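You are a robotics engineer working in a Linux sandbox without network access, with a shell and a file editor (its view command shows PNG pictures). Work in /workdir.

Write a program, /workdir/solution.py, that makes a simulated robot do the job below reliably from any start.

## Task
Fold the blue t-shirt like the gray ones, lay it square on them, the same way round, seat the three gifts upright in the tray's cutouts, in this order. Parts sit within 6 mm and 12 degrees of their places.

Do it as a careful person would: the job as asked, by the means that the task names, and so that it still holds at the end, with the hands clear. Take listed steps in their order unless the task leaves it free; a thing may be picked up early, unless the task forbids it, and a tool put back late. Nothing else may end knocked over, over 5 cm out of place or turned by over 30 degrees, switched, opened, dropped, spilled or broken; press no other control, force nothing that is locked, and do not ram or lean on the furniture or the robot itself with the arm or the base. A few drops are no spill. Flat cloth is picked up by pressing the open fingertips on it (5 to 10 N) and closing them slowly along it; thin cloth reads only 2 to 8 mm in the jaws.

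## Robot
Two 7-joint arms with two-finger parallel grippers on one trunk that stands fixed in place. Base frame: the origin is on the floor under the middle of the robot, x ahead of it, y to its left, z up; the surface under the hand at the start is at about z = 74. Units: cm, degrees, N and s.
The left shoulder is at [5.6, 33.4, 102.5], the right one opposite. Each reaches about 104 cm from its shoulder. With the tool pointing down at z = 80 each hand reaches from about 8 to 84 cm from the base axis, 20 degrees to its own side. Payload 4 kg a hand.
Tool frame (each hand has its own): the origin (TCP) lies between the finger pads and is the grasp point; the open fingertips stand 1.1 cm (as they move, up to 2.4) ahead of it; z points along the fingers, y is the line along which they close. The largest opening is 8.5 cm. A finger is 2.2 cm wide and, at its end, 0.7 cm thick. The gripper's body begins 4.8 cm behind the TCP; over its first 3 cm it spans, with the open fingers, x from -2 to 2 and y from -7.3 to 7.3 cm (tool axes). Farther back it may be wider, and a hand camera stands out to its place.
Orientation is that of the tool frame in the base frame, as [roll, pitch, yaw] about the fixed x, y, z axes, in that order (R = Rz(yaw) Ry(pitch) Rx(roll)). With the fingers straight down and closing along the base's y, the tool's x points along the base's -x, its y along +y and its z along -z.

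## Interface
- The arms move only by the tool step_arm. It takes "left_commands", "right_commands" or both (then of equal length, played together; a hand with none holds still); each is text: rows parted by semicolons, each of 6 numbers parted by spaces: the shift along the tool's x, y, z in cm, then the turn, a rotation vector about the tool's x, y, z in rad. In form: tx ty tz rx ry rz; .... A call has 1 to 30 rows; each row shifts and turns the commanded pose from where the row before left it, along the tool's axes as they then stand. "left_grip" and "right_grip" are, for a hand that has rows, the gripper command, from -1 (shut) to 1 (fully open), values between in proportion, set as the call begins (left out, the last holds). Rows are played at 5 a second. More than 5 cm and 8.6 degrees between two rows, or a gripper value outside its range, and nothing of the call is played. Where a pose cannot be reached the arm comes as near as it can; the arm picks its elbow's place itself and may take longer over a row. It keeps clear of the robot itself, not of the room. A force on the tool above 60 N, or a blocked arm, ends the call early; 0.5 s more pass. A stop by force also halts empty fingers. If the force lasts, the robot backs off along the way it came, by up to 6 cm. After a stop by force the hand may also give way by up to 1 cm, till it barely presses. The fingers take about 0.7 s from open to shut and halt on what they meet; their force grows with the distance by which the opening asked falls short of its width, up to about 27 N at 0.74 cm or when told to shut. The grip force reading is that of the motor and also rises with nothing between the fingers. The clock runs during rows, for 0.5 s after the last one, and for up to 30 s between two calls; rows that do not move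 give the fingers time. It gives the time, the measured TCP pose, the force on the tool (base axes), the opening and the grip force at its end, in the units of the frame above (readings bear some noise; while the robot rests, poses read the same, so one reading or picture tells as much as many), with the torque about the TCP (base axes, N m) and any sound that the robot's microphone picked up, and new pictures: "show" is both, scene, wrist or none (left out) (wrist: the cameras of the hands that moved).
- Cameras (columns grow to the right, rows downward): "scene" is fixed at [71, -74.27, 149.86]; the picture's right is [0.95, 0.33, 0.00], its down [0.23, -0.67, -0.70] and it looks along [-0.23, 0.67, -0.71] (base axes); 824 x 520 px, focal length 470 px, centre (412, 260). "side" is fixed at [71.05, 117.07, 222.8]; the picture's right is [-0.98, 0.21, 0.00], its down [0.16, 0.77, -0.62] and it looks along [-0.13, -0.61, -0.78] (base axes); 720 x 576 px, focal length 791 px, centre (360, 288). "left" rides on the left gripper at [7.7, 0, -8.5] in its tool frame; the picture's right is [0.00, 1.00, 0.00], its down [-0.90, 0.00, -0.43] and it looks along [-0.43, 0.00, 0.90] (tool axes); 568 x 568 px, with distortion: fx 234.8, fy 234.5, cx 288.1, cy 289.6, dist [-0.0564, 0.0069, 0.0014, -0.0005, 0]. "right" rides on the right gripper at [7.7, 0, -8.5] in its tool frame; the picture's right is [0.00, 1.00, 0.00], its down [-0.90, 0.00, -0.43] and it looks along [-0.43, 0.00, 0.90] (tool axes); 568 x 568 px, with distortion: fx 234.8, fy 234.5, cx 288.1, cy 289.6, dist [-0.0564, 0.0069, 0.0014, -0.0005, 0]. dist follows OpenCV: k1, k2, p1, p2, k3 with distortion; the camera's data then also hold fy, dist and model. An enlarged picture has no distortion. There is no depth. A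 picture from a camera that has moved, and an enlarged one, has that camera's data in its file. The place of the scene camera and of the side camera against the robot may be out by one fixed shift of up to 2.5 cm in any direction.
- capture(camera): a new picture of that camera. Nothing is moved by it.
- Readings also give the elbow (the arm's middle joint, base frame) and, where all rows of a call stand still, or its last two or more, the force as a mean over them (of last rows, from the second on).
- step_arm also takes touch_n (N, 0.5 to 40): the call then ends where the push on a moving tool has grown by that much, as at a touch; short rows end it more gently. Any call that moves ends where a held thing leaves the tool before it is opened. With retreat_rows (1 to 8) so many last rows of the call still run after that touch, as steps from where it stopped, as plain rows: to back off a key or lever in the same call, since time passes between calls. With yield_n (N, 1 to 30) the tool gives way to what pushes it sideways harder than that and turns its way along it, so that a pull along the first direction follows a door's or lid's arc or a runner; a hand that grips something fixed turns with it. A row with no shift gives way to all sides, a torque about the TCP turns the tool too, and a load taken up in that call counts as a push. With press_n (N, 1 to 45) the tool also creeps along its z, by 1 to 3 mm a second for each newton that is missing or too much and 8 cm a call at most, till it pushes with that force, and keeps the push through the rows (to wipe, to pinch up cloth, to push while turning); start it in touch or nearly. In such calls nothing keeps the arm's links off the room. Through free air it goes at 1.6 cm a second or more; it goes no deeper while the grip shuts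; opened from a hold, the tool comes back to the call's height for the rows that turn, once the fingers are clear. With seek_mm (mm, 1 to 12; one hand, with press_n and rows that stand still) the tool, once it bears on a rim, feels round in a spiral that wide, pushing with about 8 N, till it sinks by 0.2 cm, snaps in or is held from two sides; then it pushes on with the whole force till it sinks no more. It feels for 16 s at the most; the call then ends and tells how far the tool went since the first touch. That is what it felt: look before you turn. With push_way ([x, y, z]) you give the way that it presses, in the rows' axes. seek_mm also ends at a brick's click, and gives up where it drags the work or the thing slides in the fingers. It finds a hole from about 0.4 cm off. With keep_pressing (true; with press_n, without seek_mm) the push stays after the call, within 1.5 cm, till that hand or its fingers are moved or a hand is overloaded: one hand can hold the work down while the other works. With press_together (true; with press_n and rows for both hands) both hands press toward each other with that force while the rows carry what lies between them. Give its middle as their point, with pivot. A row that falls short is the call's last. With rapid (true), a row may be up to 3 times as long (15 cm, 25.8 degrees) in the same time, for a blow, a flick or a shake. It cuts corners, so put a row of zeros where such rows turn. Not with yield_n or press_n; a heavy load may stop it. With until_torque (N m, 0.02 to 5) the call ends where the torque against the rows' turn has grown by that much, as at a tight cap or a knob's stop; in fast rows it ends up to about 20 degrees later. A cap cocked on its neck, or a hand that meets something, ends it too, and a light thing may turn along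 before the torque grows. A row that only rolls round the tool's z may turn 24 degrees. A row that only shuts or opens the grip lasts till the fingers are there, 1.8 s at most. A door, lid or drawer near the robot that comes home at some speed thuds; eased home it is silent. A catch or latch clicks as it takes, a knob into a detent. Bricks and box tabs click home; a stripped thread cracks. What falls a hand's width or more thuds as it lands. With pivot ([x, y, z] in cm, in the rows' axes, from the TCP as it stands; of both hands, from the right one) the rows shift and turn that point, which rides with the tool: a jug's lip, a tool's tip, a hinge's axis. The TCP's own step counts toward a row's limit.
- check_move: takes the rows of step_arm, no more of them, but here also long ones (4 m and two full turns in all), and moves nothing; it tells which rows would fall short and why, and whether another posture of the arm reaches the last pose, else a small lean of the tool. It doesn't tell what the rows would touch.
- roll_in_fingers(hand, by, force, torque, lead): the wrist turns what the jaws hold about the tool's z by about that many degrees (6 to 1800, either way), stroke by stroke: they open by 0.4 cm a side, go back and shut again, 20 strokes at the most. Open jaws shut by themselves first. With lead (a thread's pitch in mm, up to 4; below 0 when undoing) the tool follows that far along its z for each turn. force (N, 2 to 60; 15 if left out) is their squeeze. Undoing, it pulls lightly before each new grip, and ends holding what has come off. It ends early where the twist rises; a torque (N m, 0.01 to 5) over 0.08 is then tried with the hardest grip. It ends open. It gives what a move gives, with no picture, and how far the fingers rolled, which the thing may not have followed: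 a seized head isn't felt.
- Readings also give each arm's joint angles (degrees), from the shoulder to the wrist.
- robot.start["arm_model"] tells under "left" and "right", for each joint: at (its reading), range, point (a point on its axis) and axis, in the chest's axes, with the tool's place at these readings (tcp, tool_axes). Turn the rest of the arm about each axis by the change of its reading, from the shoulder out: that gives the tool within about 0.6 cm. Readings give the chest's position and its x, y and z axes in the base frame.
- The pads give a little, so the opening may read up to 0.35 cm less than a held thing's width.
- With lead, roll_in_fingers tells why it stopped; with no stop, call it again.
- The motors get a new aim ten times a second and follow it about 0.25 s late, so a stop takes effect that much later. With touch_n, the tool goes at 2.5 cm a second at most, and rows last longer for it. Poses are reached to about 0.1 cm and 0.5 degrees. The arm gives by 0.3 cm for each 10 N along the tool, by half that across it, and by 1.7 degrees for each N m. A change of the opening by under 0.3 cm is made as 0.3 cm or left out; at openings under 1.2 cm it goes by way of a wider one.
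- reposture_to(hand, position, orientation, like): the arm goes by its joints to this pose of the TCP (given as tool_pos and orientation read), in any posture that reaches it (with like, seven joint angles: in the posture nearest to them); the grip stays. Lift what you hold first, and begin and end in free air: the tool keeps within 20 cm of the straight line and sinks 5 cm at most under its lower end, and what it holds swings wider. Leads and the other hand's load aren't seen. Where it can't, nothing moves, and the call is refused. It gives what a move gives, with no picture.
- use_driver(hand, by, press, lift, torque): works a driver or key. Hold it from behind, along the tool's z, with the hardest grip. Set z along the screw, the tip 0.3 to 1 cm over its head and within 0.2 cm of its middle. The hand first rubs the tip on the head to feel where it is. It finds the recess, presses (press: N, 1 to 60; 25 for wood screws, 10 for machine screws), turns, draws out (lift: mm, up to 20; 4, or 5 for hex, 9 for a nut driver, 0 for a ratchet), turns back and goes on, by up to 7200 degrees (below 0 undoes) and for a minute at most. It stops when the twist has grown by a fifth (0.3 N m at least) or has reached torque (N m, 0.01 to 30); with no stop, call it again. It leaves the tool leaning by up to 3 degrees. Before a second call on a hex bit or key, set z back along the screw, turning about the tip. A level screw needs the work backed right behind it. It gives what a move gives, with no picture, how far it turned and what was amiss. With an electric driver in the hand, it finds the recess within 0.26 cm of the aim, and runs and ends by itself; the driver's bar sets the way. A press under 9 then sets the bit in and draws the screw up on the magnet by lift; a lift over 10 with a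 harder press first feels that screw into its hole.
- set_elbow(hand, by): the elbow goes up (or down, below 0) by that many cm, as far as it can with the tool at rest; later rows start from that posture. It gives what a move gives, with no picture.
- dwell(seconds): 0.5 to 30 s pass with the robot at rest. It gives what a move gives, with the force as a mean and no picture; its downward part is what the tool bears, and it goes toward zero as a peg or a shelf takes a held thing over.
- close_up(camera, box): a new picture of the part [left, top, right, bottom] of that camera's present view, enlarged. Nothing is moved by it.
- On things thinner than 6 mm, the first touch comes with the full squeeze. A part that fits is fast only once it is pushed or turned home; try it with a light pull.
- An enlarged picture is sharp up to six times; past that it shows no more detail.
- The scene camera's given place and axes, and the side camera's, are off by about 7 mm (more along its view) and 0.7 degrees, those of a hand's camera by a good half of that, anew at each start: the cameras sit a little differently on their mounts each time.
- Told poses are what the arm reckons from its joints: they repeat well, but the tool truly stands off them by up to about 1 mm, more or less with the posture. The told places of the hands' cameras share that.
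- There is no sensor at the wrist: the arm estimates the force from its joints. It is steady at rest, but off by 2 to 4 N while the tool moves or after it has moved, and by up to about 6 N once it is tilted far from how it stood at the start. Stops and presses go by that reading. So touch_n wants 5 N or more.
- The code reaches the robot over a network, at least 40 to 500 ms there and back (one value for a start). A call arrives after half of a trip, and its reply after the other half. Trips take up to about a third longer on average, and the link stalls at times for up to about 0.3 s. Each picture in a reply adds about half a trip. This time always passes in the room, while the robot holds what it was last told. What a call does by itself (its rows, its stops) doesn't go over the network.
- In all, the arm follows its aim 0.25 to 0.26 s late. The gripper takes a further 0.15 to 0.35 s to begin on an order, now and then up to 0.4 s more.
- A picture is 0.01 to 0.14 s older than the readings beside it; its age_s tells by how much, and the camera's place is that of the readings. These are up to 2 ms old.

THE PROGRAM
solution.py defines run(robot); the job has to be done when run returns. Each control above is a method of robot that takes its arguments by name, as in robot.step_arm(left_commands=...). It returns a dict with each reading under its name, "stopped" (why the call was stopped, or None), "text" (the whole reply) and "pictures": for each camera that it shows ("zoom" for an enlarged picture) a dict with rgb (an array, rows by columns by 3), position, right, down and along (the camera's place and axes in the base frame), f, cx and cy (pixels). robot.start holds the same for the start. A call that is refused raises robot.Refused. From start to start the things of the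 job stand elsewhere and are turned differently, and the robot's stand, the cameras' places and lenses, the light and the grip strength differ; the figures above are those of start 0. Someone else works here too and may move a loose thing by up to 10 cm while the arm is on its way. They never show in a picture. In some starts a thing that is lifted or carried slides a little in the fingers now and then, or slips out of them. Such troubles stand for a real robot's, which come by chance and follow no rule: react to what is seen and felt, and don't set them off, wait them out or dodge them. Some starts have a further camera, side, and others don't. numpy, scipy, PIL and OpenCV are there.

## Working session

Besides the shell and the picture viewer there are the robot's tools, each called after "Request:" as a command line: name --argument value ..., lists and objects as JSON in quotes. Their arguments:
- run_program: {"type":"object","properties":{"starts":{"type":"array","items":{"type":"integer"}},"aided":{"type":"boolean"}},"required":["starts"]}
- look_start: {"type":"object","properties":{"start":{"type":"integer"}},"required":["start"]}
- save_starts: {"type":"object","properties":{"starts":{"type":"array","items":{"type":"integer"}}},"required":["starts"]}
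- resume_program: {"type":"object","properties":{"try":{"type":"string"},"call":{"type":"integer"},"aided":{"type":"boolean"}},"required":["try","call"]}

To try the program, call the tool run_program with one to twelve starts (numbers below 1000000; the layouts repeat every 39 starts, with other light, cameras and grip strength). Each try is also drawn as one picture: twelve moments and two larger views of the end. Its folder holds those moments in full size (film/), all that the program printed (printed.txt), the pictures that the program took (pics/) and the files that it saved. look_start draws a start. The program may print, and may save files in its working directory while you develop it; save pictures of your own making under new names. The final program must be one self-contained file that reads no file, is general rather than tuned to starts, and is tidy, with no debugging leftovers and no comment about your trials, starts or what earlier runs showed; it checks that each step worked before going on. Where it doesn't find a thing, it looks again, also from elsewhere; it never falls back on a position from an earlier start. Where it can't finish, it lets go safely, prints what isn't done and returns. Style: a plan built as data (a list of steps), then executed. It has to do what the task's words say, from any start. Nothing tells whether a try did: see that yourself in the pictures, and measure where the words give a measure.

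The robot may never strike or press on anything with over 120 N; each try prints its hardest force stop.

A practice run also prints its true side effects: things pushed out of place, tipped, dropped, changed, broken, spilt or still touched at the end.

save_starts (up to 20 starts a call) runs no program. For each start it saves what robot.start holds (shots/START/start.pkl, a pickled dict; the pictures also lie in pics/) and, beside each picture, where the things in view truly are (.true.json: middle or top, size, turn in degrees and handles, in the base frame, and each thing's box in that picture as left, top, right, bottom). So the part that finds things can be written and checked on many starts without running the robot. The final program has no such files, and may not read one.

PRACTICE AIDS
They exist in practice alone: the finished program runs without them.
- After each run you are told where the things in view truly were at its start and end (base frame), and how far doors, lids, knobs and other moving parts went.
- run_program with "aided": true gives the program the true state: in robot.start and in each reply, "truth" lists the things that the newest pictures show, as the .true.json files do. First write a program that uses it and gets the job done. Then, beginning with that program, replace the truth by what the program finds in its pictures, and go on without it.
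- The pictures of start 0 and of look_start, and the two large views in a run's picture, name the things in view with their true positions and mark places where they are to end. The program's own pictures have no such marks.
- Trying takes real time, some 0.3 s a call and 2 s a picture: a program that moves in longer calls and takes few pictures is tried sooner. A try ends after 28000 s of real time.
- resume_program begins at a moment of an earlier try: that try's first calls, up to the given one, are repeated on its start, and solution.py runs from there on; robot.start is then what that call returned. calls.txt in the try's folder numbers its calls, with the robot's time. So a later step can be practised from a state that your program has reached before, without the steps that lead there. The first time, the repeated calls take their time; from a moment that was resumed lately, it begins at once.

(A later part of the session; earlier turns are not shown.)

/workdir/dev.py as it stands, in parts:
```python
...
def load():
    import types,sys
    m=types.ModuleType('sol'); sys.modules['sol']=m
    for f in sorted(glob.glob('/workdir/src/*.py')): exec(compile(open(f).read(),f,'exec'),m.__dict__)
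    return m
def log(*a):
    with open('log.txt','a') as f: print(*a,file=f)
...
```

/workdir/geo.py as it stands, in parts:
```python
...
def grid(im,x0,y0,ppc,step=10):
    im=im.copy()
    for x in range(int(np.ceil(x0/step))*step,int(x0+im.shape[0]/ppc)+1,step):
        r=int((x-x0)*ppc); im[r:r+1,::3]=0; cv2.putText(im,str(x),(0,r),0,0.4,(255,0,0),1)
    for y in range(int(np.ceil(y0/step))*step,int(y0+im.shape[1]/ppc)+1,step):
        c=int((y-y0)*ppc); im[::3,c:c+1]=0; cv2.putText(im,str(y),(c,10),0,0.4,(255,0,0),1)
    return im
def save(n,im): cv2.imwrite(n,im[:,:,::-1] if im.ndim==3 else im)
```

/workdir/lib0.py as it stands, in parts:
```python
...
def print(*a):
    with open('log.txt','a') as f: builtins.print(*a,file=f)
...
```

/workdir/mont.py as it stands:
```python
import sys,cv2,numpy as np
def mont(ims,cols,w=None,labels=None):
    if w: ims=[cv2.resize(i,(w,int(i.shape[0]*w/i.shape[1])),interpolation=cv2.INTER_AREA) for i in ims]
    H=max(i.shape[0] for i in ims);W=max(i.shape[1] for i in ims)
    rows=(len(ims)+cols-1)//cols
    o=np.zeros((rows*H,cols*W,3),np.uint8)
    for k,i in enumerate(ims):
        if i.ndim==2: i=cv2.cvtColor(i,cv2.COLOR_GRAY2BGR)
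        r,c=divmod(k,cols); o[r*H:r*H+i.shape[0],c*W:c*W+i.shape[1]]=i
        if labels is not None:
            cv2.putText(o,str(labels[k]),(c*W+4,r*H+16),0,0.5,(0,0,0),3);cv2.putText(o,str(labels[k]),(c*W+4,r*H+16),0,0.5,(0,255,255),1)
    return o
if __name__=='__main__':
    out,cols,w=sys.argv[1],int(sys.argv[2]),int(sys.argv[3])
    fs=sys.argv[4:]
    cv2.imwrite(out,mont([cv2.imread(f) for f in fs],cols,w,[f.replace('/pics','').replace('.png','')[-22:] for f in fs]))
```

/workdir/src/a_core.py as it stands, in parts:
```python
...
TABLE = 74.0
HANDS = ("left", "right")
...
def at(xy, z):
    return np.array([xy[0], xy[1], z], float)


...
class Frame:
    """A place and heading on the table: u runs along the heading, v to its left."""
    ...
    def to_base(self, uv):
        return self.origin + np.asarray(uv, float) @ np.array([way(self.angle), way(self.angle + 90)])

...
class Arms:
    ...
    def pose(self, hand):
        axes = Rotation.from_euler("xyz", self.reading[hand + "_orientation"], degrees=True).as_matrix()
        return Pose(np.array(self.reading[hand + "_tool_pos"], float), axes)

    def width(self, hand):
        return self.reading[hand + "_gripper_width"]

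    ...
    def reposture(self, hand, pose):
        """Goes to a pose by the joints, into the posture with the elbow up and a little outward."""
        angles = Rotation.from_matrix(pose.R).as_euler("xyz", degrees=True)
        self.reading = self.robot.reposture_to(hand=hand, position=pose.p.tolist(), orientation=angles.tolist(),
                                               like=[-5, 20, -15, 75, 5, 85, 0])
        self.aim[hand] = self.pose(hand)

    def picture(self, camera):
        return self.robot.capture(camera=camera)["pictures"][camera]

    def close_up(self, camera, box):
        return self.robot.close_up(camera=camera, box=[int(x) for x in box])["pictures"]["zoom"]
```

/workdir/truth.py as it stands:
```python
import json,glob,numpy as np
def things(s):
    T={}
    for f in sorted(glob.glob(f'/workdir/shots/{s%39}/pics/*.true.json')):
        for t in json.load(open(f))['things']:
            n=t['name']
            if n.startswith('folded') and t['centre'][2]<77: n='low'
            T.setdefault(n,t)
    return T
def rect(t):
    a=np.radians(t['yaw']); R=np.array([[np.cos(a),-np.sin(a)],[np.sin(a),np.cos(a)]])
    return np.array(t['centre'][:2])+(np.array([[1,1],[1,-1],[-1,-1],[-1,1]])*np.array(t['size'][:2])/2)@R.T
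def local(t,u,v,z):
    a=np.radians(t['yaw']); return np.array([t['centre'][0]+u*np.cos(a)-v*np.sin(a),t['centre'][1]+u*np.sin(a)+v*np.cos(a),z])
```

View /workdir/v/a.png

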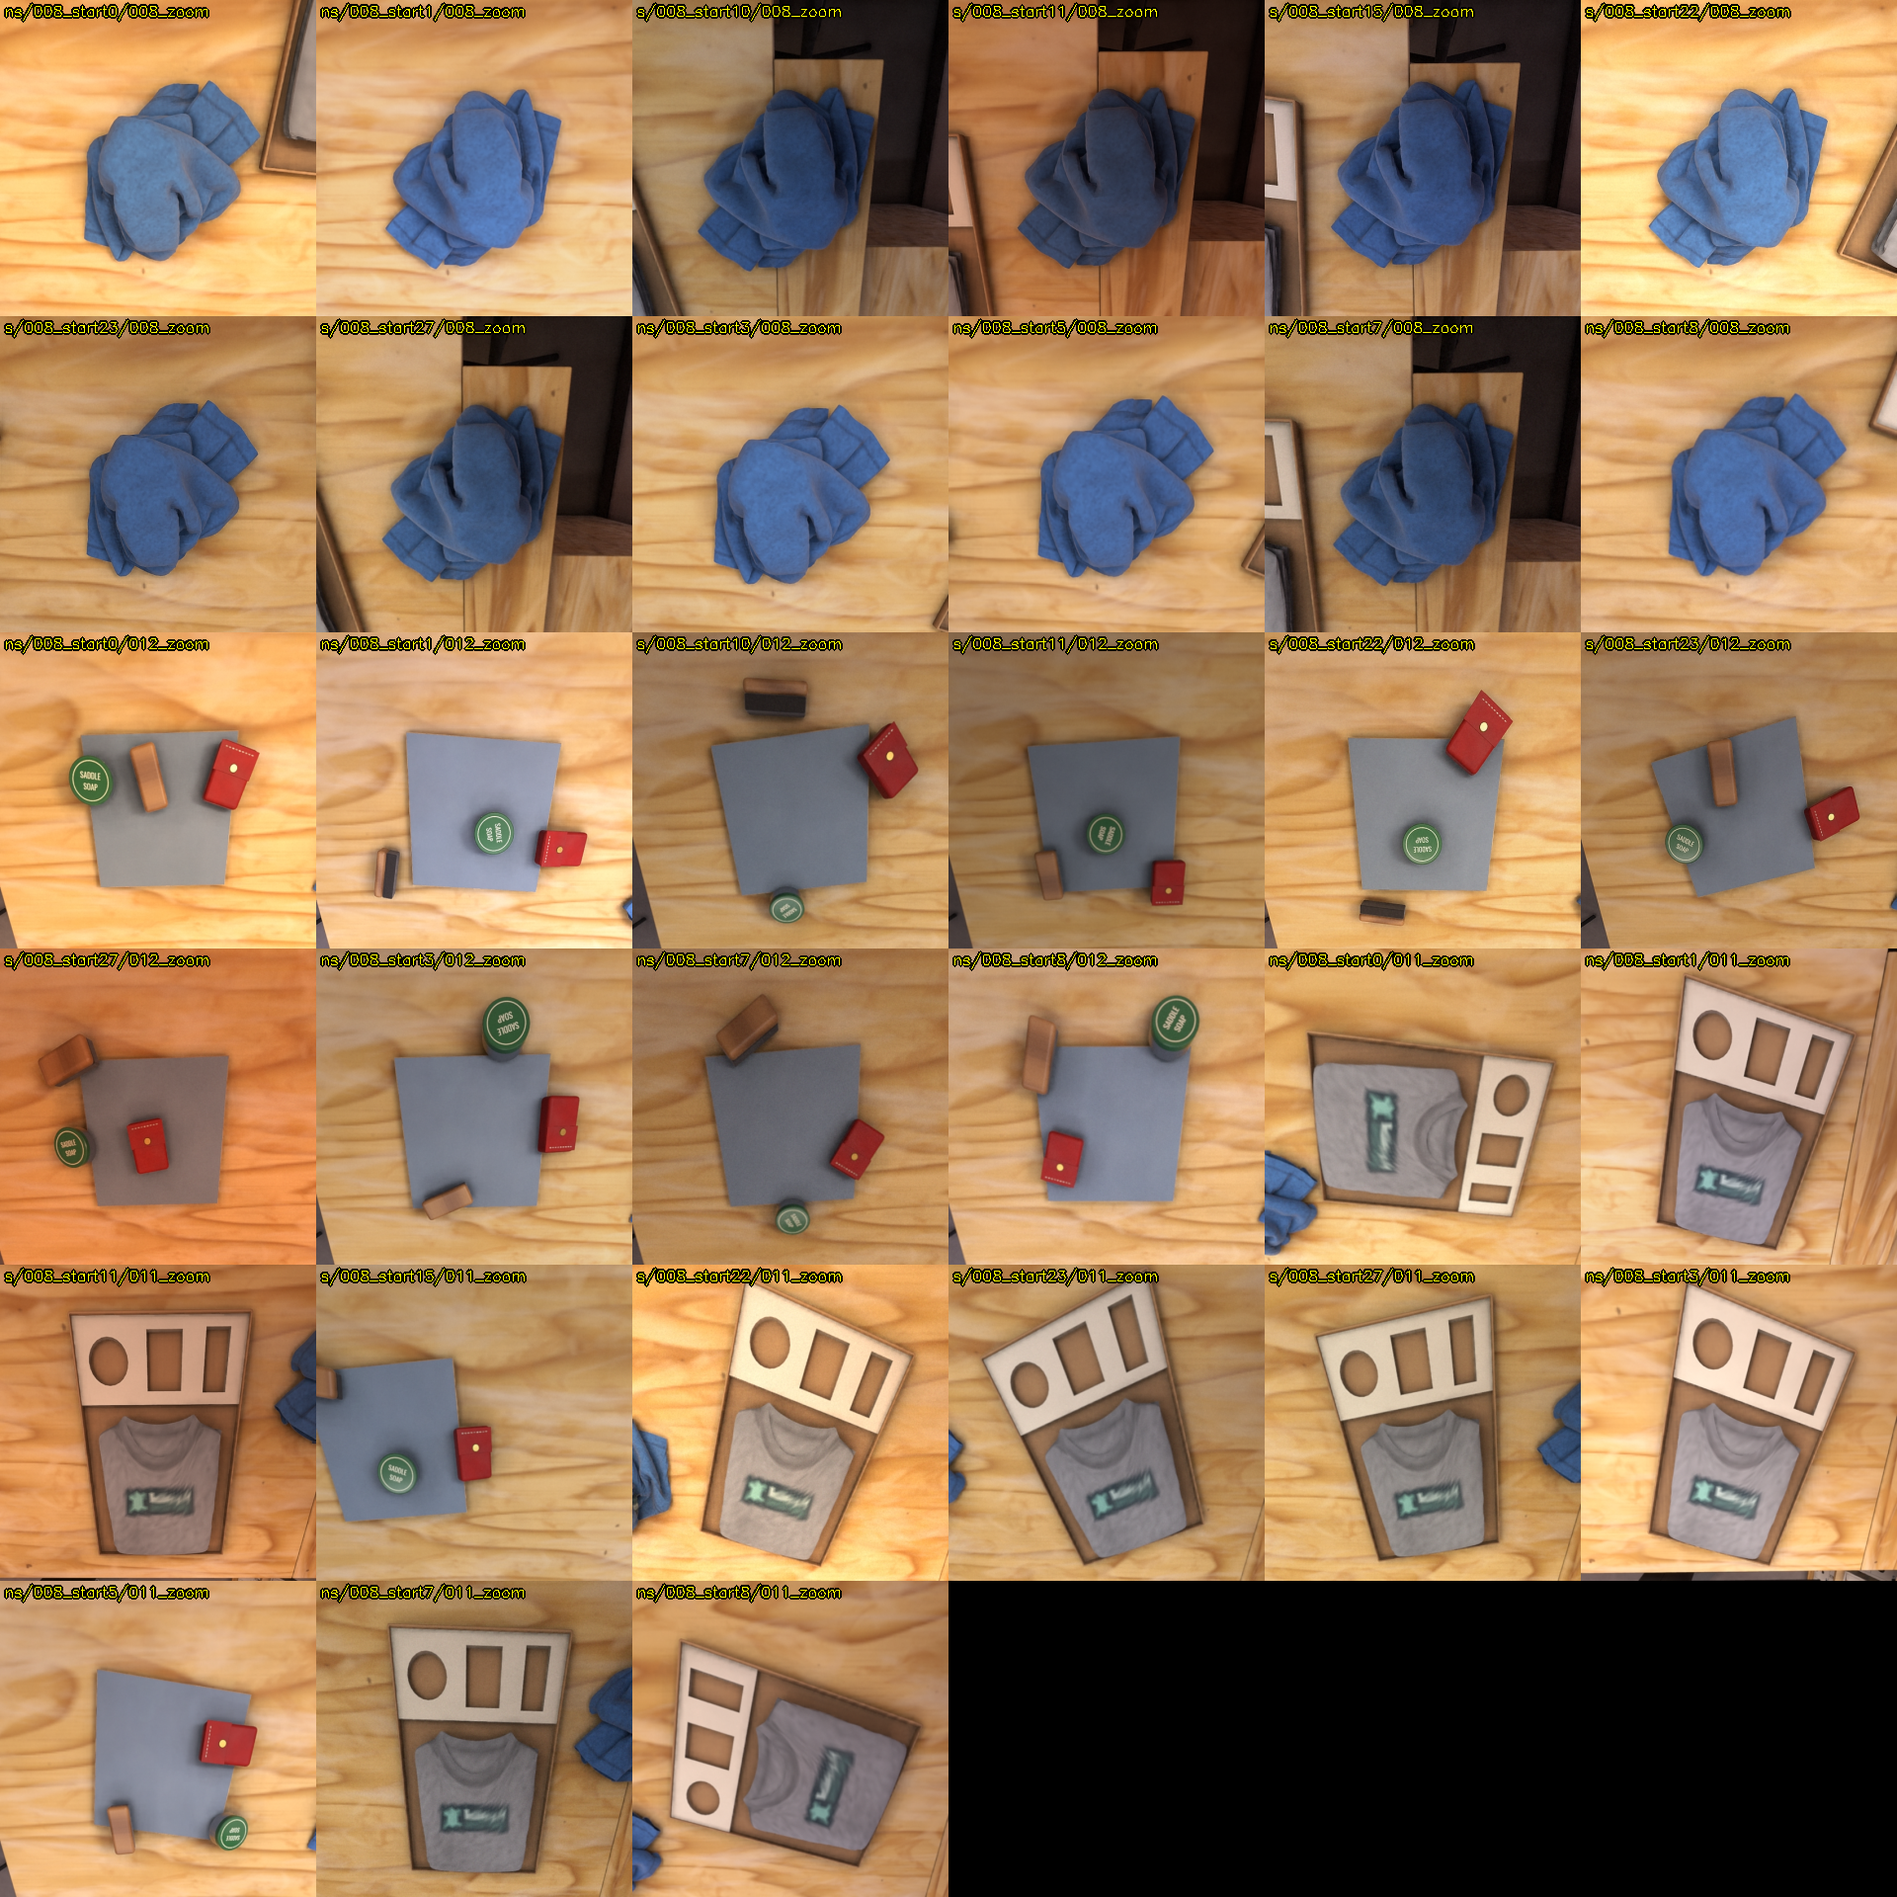

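```bash
cd /workdir; cat > src/b_view.py <<'E'
# ---------------------------------------------------------------- pictures

class View:
    """A picture with its camera's model, and its colours told relative to the table's wood."""

    def __init__(self, picture, wood, mount=np.zeros(6)):
        self.rgb = picture["rgb"]
        self.focal = np.array([picture["f"], picture.get("fy", picture["f"])])
        self.centre = np.array([picture["cx"], picture["cy"]])
        self.lens = np.zeros(5) if picture.get("dist") is None else np.asarray(picture["dist"], float)
        self.told = (np.asarray(picture["position"], float),
                     np.array([picture["right"], picture["down"], picture["along"]], float).T)
        self.remount(mount)
        light = cv2.GaussianBlur(self.rgb.astype(np.float32), (0, 0), 0.8) + 1
        red, green, blue = np.moveaxis(np.log(light / np.float32(wood)), -1, 0)
        self.blue, self.green, self.bright = blue - red, green - (red + blue) / 2, green

    def remount(self, mount):
        """Applies the camera's error on its mount: a shift (cm) and a turn (degrees) in its own axes."""
        position, axes = self.told
        self.position = position + axes @ mount[:3]
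        self.axes = axes @ Rotation.from_rotvec(np.radians(mount[3:])).as_matrix()

    def _bend(self, x, y):
        k1, k2, p1, p2, k3 = self.lens
        r2 = x * x + y * y
        gain = 1 + r2 * (k1 + r2 * (k2 + r2 * k3))
        return np.stack([x * gain + 2 * p1 * x * y + p2 * (r2 + 2 * x * x),
                         y * gain + 2 * p2 * x * y + p1 * (r2 + 2 * y * y)], -1)

    def project(self, points):
        seen = (np.asarray(points, float) - self.position) @ self.axes
        depth = np.maximum(seen[..., 2], 1e-3)
        x, y = np.clip(seen[..., 0] / depth, -2, 2), np.clip(seen[..., 1] / depth, -2, 2)
        return self.centre + self.focal * self._bend(x, y)

    def rays(self, pixels):
        bent = (np.asarray(pixels, float) - self.centre) / self.focal
        straight = bent.copy()
        for _ in range(10):
            straight += bent - self._bend(straight[..., 0], straight[..., 1])
        return np.concatenate([straight, np.ones_like(straight[..., :1])], -1) @ self.axes.T

    def on_plane(self, pixels, z):
        rays = self.rays(pixels)
        return self.position[:2] + rays[..., :2] * ((z - self.position[2]) / rays[..., 2:])

    def clear(self, pixels):
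        """Which pixels lie in the picture and above the fingers."""
        inside = (pixels >= 0).all(-1) & (pixels <= np.array(self.rgb.shape[1::-1]) - 1).all(-1)
        return inside & ((pixels[..., 1] - self.centre[1]) / self.focal[1] < FINGER_SLOPE)

    def sample(self, layer, points):
        pixels = self.project(points)
        return ndimage.map_coordinates(layer, [pixels[..., 1], pixels[..., 0]], order=1, mode="nearest")


class Chart:
    """The views' colours drawn onto a level plane; each cell comes from the camera most nearly above it."""

    def __init__(self, views, z, low, high, cells_per_cm):
        self.low, self.scale = np.asarray(low, float), cells_per_cm
        shape = np.round((np.asarray(high) - self.low) * cells_per_cm).astype(int)
        self.xy = self.low + np.stack(np.indices(shape), -1) / cells_per_cm
        points = np.concatenate([self.xy, np.full((*shape, 1), z)], -1)
        layers, nearest = np.zeros((3, *shape), np.float32), np.full(shape, np.inf)
        for view in views:
            pixels = view.project(points)
            off = np.linalg.norm(self.xy - view.position[:2], axis=-1)
            better = view.clear(pixels) & (off < nearest)
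            nearest[better] = off[better]
            for layer, source in zip(layers, (view.blue, view.green, view.bright)):
                layer[better] = cv2.remap(source, pixels.astype(np.float32), None, cv2.INTER_LINEAR)[better]
        self.blue, self.green, self.bright = layers
        self.seen = np.isfinite(nearest)

    def disc(self, diameter):
        size = int(diameter * self.scale) | 1
        return cv2.getStructuringElement(cv2.MORPH_ELLIPSE, (size, size))

    def opened(self, mask, diameter):
        return cv2.morphologyEx(mask.astype(np.uint8), cv2.MORPH_OPEN, self.disc(diameter)) > 0

    def closed(self, mask, diameter):
        return cv2.morphologyEx(mask.astype(np.uint8), cv2.MORPH_CLOSE, self.disc(diameter)) > 0

    def area(self, mask):
        return mask.sum() / self.scale ** 2

    def patches(self, mask, least):
        """The mask's connected patches of at least that area, largest first."""
        count, labels, stats, _ = cv2.connectedComponentsWithStats((mask & self.seen).astype(np.uint8), connectivity=4)
        order = sorted(range(1, count), key=lambda k: -stats[k, cv2.CC_STAT_AREA])
        return [labels == k for k in order if stats[k, cv2.CC_STAT_AREA] >= least * self.scale ** 2]

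    def sample(self, layer, xy):
        cells = (np.asarray(xy, float) - self.low) * self.scale
        return ndimage.map_coordinates(layer.astype(np.float32), np.moveaxis(cells, -1, 0), order=1, mode="nearest")

    def filled(self, polygon):
        mask = np.zeros(self.seen.shape, np.uint8)
        cv2.fillPoly(mask, [np.round((polygon - self.low) * self.scale)[:, ::-1].astype(np.int32)], 1)
        return mask > 0

    def outline(self, mask, spacing=0.25):
        """The patch's outer edge, anticlockwise, in even steps."""
        contours, _ = cv2.findContours(mask.astype(np.uint8), cv2.RETR_EXTERNAL, cv2.CHAIN_APPROX_NONE)
        ring = self.low + max(contours, key=len)[:, 0, ::-1] / self.scale
        ring = ndimage.gaussian_filter1d(ring, 1.2, axis=0, mode="wrap")
        if cv2.contourArea(ring.astype(np.float32), oriented=True) < 0:
            ring = ring[::-1]
        return along_ring(ring, spacing)


def along_ring(ring, spacing):
    ring = np.vstack([ring, ring[:1]])
    run = np.concatenate([[0], np.cumsum(np.linalg.norm(np.diff(ring, axis=0), axis=1))])
    marks = np.arange(0, run[-1], spacing)
    return np.stack([np.interp(marks, run, ring[:, k]) for k in range(ring.shape[1])], -1)


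def rectangle(length, width):
    return np.array([[1, 1], [-1, 1], [-1, -1], [1, -1]]) * np.array([length, width]) / 2


def tight_box(points):
    """The smallest rectangle round the points: its frame (heading along the longer side), length and width."""
    middle, (a, b), angle = cv2.minAreaRect(np.asarray(points, np.float32))
    return Frame(np.array(middle), angle if a >= b else angle + 90), max(a, b), min(a, b)


def wood_colour(picture):
    """The colour that this camera gives to the table top."""
    view = View(picture, np.ones(3))
    x, y = np.meshgrid(np.arange(34.0, 70.0), np.arange(-25.0, 25.0) + view.position[1])
    points = np.stack([x, y, np.full(x.shape, TABLE)], -1).reshape(-1, 3)
    pixels = view.project(points)
    pixels = np.round(pixels[view.clear(pixels)]).astype(int)
    colours = view.rgb[pixels[:, 1], pixels[:, 0]] + 1.0
    warmth = colours[:, 0] - colours[:, 2]
    return np.median(colours[warmth > np.percentile(warmth, 50)], axis=0)


class Eyes:
    """Takes pictures with the hand cameras."""

    def __init__(self, arms):
        self.arms = arms
        self.wood = {}
        self.mount = {hand: np.zeros(6) for hand in HANDS}

    def view(self, hand, picture=None):
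        picture = picture or self.arms.picture(hand)
        if hand not in self.wood:
            self.wood[hand] = wood_colour(picture)
        return View(picture, self.wood[hand], self.mount[hand])

    def zoom(self, hand, points):
        """An enlarged picture of the part of the hand's view that holds these points."""
        told, tool = self.arms.robot.start["pictures"][hand], self.arms.pose(hand)
        seen = ((np.asarray(points, float) - tool.p) @ tool.R - CAMERA_PLACE) @ CAMERA_AXES
        pixels = np.array([told["cx"], told["cy"]]) + told["f"] * seen[:, :2] / np.maximum(seen[:, 2:], 1.0)
        size = np.array(told["rgb"].shape[1::-1])
        low, high = np.clip(pixels.min(0), 0, size - 100), np.clip(pixels.max(0), 100, size)
        return self.view(hand, self.arms.close_up(hand, [*low, *np.maximum(high, low + 60)]))

    def zoom_on(self, hand, xy, radius):
        return self.zoom(hand, [at(np.add(xy, corner), TABLE + 1) for corner in rectangle(2 * radius, 2 * radius)])
E
sed -i 's/^CLEAR_ROWS.*/CAMERA_PLACE = np.array([7.7, 0.0, -8.5])                                     # in the tool frame\nCAMERA_AXES = np.array([[0, 1, 0], [-0.902, 0, -0.432], [-0.432, 0, 0.902]]).T  # right, down, along\nFINGER_SLOPE = 0.075        # a hand camera sees its own fingers only farther down than this/' src/a_core.py
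cat > off.py <<'E'
import dev,geo,glob,numpy as np,cv2
from truth import things,local,rect
from mont import mont
S=dev.load(); globals().update({k:v for k,v in S.__dict__.items() if not k.startswith('__')})
np.set_printoptions(precision=2,suppress=True,linewidth=200)
def pics(run,kind): return sorted(glob.glob(f'{run}/pics/*_{kind}.png'))
def gray(a,lo,hi): return cv2.cvtColor(np.clip((a-lo)/(hi-lo)*255,0,255).astype(np.uint8),cv2.COLOR_GRAY2RGB)
def feat(c): return np.dstack([np.clip((a-lo)/(hi-lo)*255,0,255) for a,lo,hi in((c.bright,-1.2,.5),(c.green,-.6,.6),(c.blue,-.5,1.6))]).astype(np.uint8)
E
python3 - <<'E'
from off import *
ims=[];acc={z:[] for z in(75.3,75.6,75.9,78.4)}
for run in sorted(glob.glob('runs/008*')):
    s=int(run.split('start')[1]); T=things(s)
    P={h:geo.load(pics(run,h)[1]) for h in HANDS}; W={h:wood_colour(P[h]) for h in HANDS}
    c=Chart([View(P[h],W[h]) for h in HANDS],TABLE,(18,-85),(85,85),3)
    ims.append(feat(c))
    t=T['gift tray']; f=Frame(np.array(t['centre'][:2]),t['yaw']+90)
    uv=np.stack(np.meshgrid(np.arange(-19,19,.05),np.arange(-13,13,.05),indexing='ij'),-1)
    for pth in pics(run,'right')[2:]:
        p=geo.load(pth)
        if p['position'][2]>103: continue
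        v=View(p,W['right'])
        for z in (75.3,75.6,75.9):
            X=np.dstack([f.to_base(uv),np.full(uv.shape[:2],z)]); acc[z].append(v.sample(v.blue,X))
    for pth in pics(run,'zoom')[1:2]:
        v=View(geo.load(pth),W['right']); t=T['folded gray t-shirt']; f=Frame(np.array(t['centre'][:2]),t['yaw']+90)
        X=np.dstack([f.to_base(uv),np.full(uv.shape[:2],78.4)]); acc[78.4].append(v.sample(v.blue,X))
geo.save('v/a.png',mont(ims,3))
o=[geo.grid(gray(np.median(acc[z],0),-.2,.8),-19,-13,20,1) for z in (75.6,78.4)]
geo.save('v/b.png',mont(o,2))
# cutout extents, per picture
for z in(75.3,75.6,75.9):
    R=[]
    for a in acc[z]:
        lab,n=ndimage.label(a<0.3); r=[]
        for v0 in(7.4,0,-7.6):
            m=lab==lab[int((12.3+19)*20),int((v0+13)*20)]; i,j=np.nonzero(m)
            r+=[(i.max()+i.min())/40-19,(j.max()+j.min())/40-13,np.median(m.sum(0)[m.sum(0)>0])/20 if v0<1 else np.ptp(i)/20,np.median(m.sum(1)[m.sum(1)>0])/20 if v0<1 else np.ptp(j)/20]
        R.append(r)
    print(z,np.median(R,0))
E
```

```text
75.3 [12.27  7.43  5.25  5.25 12.3  -0.38  6.75  4.75 12.29 -7.51  7.15  3.05]
75.6 [12.28  7.32  5.2   5.2  12.3  -0.38  6.68  4.7  12.3  -7.42  7.1   3.  ]
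75.9 [12.29  7.22  5.1   5.15 12.32 -0.39  6.6   4.65 12.32 -7.36  7.    2.95]
```

View /workdir/v/a.png

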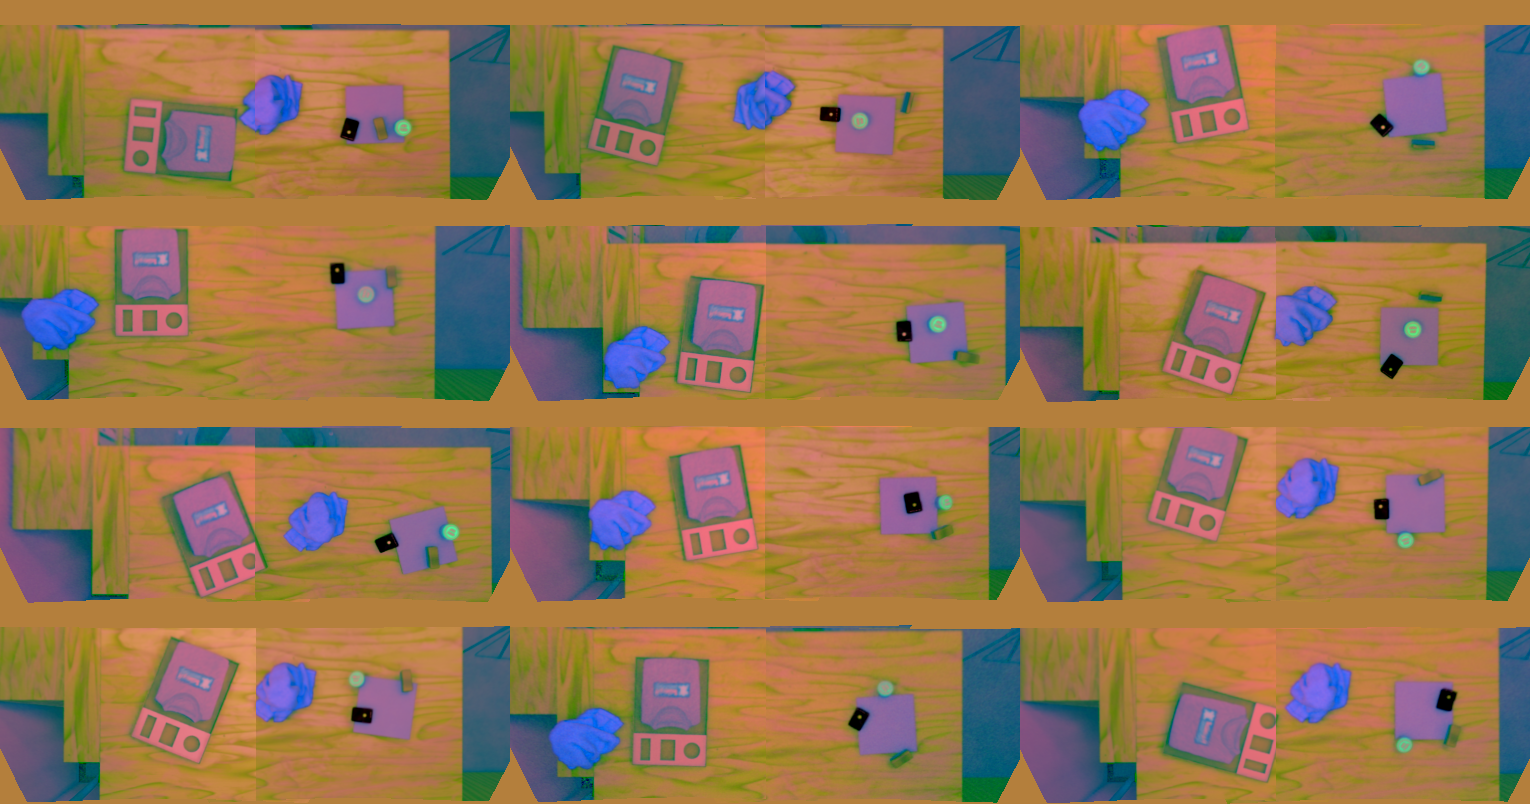

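View /workdir/v/b.png

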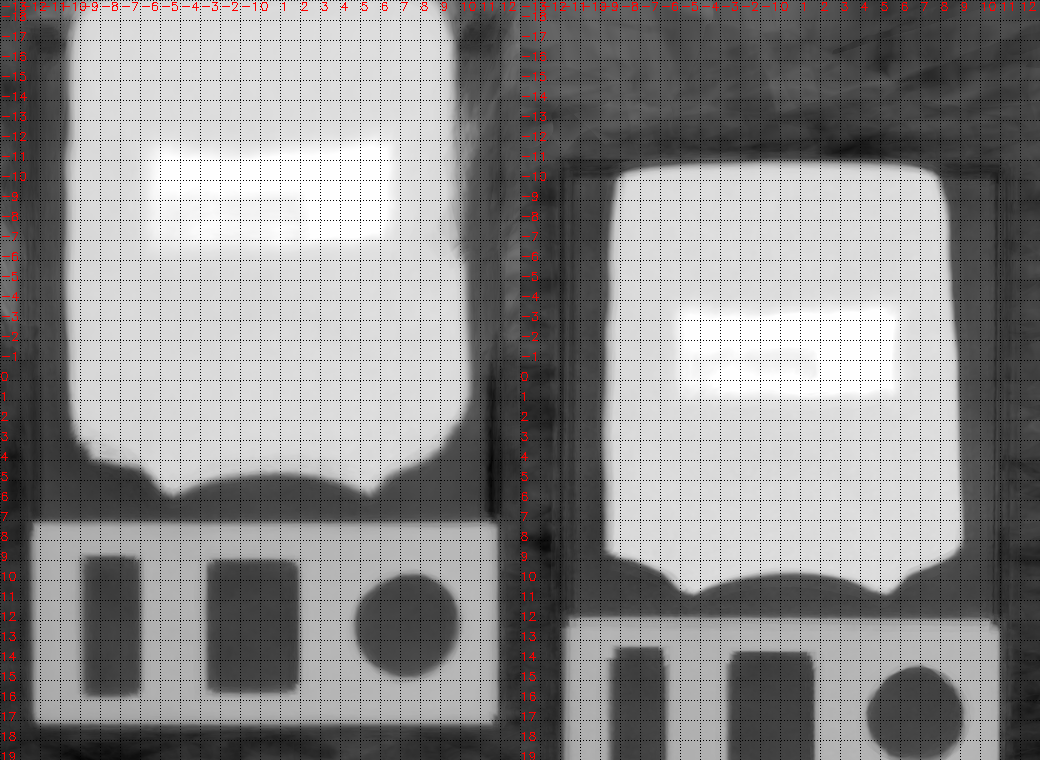

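```bash
cd /workdir && ls && cat src/a_core.py
```

```text
__pycache__
dev.py
exp.py
geo.py
lib0.py
mont.py
off.py
pics
runs
shots
solution.py
src
start0
truth.py
v
import math
from dataclasses import dataclass

import cv2
import numpy as np
from scipy import ndimage, optimize
from scipy.spatial.transform import Rotation

# Lengths are in cm, angles in degrees, forces in N; all places are in the base frame.
TABLE = 74.0
HANDS = ("left", "right")
SIDE = {"left": 1.0, "right": -1.0}
SHOULDER = {"left": np.array([6.0, 33.0, 102.5]), "right": np.array([6.0, -33.0, 102.5])}
UPPER_ARM, FOREARM, WRIST_TO_TCP = 42.1, 31.4, 31.0
FULL_OPENING = 8.5
CAMERA_PLACE = np.array([7.7, 0.0, -8.5])                                     # in the tool frame
CAMERA_AXES = np.array([[0, 1, 0], [-0.902, 0, -0.432], [-0.432, 0, 0.902]]).T  # right, down, along
FINGER_SLOPE = 0.075        # a hand camera sees its own fingers only farther down than this


class Trouble(Exception):
    """A step did not work out."""


# ---------------------------------------------------------------- geometry

def unit(v):
    return np.asarray(v, float) / np.linalg.norm(v)


def way(angle):
    return np.array([math.cos(math.radians(angle)), math.sin(math.radians(angle))])


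def bearing(v):
    return math.degrees(math.atan2(v[1], v[0]))


def wrap(angle, period=360.0):
    return (angle + period / 2) % period - period / 2


def dist(a, b):
    return float(np.linalg.norm(np.subtract(a, b)))


def at(xy, z):
    return np.array([xy[0], xy[1], z], float)


def turn_about(axis, angle):
    return Rotation.from_rotvec(unit(axis) * math.radians(angle)).as_matrix()


@dataclass
class Frame:
    """A place and heading on the table: u runs along the heading, v to its left."""
    origin: np.ndarray
    angle: float

    def to_base(self, uv):
        return self.origin + np.asarray(uv, float) @ np.array([way(self.angle), way(self.angle + 90)])

    def to_local(self, xy):
        return (np.asarray(xy, float) - self.origin) @ np.array([way(self.angle), way(self.angle + 90)]).T


# ---------------------------------------------------------------- tool poses

@dataclass
class Pose:
    p: np.ndarray
    R: np.ndarray

    def shifted(self, by):
        return Pose(self.p + np.asarray(by, float), self.R)

    def towards(self, other, share):
        twist = Rotation.from_matrix(self.R.T @ other.R).as_rotvec()
        return Pose(self.p + share * (other.p - self.p), self.R @ Rotation.from_rotvec(share * twist).as_matrix())

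    def angle_to(self, other):
        return math.degrees(Rotation.from_matrix(self.R.T @ other.R).magnitude())


def tool_axes(yaw, lean=0.0, lean_to=0.0):
    """Fingers down with the camera on the side `yaw`, then leant so that they point towards `lean_to`."""
    upright = turn_about([0, 0, 1], yaw) @ np.diag([1.0, -1.0, -1.0])
    return turn_about(at(way(lean_to - 90), 0), lean) @ upright


def tips_ahead(opening):
    """How far the fingertips stand ahead of the TCP at this opening."""
    return math.sqrt(5.7 ** 2 - (opening / 2 - 0.55) ** 2) - 3.27


def within_reach(hand, pose):
    """Whether the arm takes this pose elbow up, with a margin to its joints' ends."""
    along = pose.R[:, 2]
    wrist = pose.p - WRIST_TO_TCP * along - SHOULDER[hand]
    span = np.linalg.norm(wrist)
    if not 27.0 < span < 70.5:
        return False
    drop = math.acos((span ** 2 + FOREARM ** 2 - UPPER_ARM ** 2) / (2 * span * FOREARM))
    slope = math.asin(wrist[2] / span) - drop
    forearm = at(unit(wrist[:2]) * math.cos(slope), math.sin(slope))
    return forearm @ along > math.cos(math.radians(106))


def reaching(hand, point, yaw=0.0, lean=0.0, lean_to=None):
    """The pose at `point` whose lean (by default away from the shoulder) is nearest to the one asked."""
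    point = np.asarray(point, float)
    if lean_to is None:
        lean_to = bearing(point - SHOULDER[hand])
    for extra in sorted(range(-60, 61, 2), key=abs):
        pose = Pose(point, tool_axes(yaw, lean + extra, lean_to))
        if abs(lean + extra) <= 62 and within_reach(hand, pose):
            return pose
    raise Trouble(f"the {hand} hand cannot reach {np.round(point, 1)}")


# ---------------------------------------------------------------- the robot

class Arms:
    """Moves the hands along poses of the base frame and keeps the newest readings."""

    def __init__(self, robot):
        self.robot = robot
        self.reading = robot.start
        self.aim = {hand: self.pose(hand) for hand in HANDS}

    def pose(self, hand):
        axes = Rotation.from_euler("xyz", self.reading[hand + "_orientation"], degrees=True).as_matrix()
        return Pose(np.array(self.reading[hand + "_tool_pos"], float), axes)

    def width(self, hand):
        return self.reading[hand + "_gripper_width"]

    def force(self, hand):
        return np.array(self.reading[hand + "_force"], float)

    def _rows(self, hand, poses):
        rows, before = [], self.aim[hand]
        for pose in poses:
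            twist = Rotation.from_matrix(before.R.T @ pose.R).as_rotvec()
            rows.append(" ".join(f"{x:.5f}" for x in (*before.R.T @ (pose.p - before.p), *twist)))
            before = pose
        return "; ".join(rows)

    def play(self, tracks, openings=None, **options):
        """Plays one pose a row for each hand; returns why it was stopped, or None."""
        count = max(len(track) for track in tracks.values())
        for first in range(0, count, 30):
            call = dict(options)
            for hand, track in tracks.items():
                poses = (track + track[-1:] * count)[first:min(first + 30, count)]
                call[hand + "_commands"] = self._rows(hand, poses)
                self.aim[hand] = poses[-1]
                if openings and hand in openings:
                    call[hand + "_grip"] = float(np.clip(2 * openings[hand] / FULL_OPENING - 1, -1, 1))
            self.reading = self.robot.step_arm(**call)
            stopped = self.reading["stopped"]
            for hand in tracks:
                now = self.pose(hand)
                if stopped or "press_n" in options or dist(now.p, self.aim[hand].p) > 1.5:
                    self.aim[hand] = now
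            if stopped:
                return stopped
        return None

    def track(self, routes, step=4.5, turn=8.0):
        """Cuts the hands' routes (lists of poses, one a leg) into rows that keep the hands in time."""
        tracks = {hand: [] for hand in routes}
        before = {hand: self.aim[hand] for hand in routes}
        for leg in range(max(len(route) for route in routes.values())):
            goal = {hand: route[min(leg, len(route) - 1)] for hand, route in routes.items()}
            rows = max(max(dist(before[hand].p, goal[hand].p) / step, before[hand].angle_to(goal[hand]) / turn)
                       for hand in routes)
            rows = max(1, math.ceil(rows))
            for hand in routes:
                tracks[hand] += [before[hand].towards(goal[hand], (k + 1) / rows) for k in range(rows)]
            before = goal
        return tracks

    def move(self, routes, openings=None, step=4.5, **options):
        routes = {hand: [route] if isinstance(route, Pose) else route for hand, route in routes.items()}
        return self.play(self.track(routes, step), openings, **options)

    def grip(self, openings, rows=4, **options):
        """Sets the openings while the hands hold their place."""
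        tracks = {hand: [self.aim[hand].shifted([0, 0, 0.02 * (k % 2)]) for k in range(rows)] for hand in openings}
        return self.play(tracks, openings, **options)

    def reposture(self, hand, pose):
        """Goes to a pose by the joints, into the posture with the elbow up and a little outward."""
        angles = Rotation.from_matrix(pose.R).as_euler("xyz", degrees=True)
        self.reading = self.robot.reposture_to(hand=hand, position=pose.p.tolist(), orientation=angles.tolist(),
                                               like=[-5, 20, -15, 75, 5, 85, 0])
        self.aim[hand] = self.pose(hand)

    def picture(self, camera):
        return self.robot.capture(camera=camera)["pictures"][camera]

    def close_up(self, camera, box):
        return self.robot.close_up(camera=camera, box=[int(x) for x in box])["pictures"]["zoom"]
```

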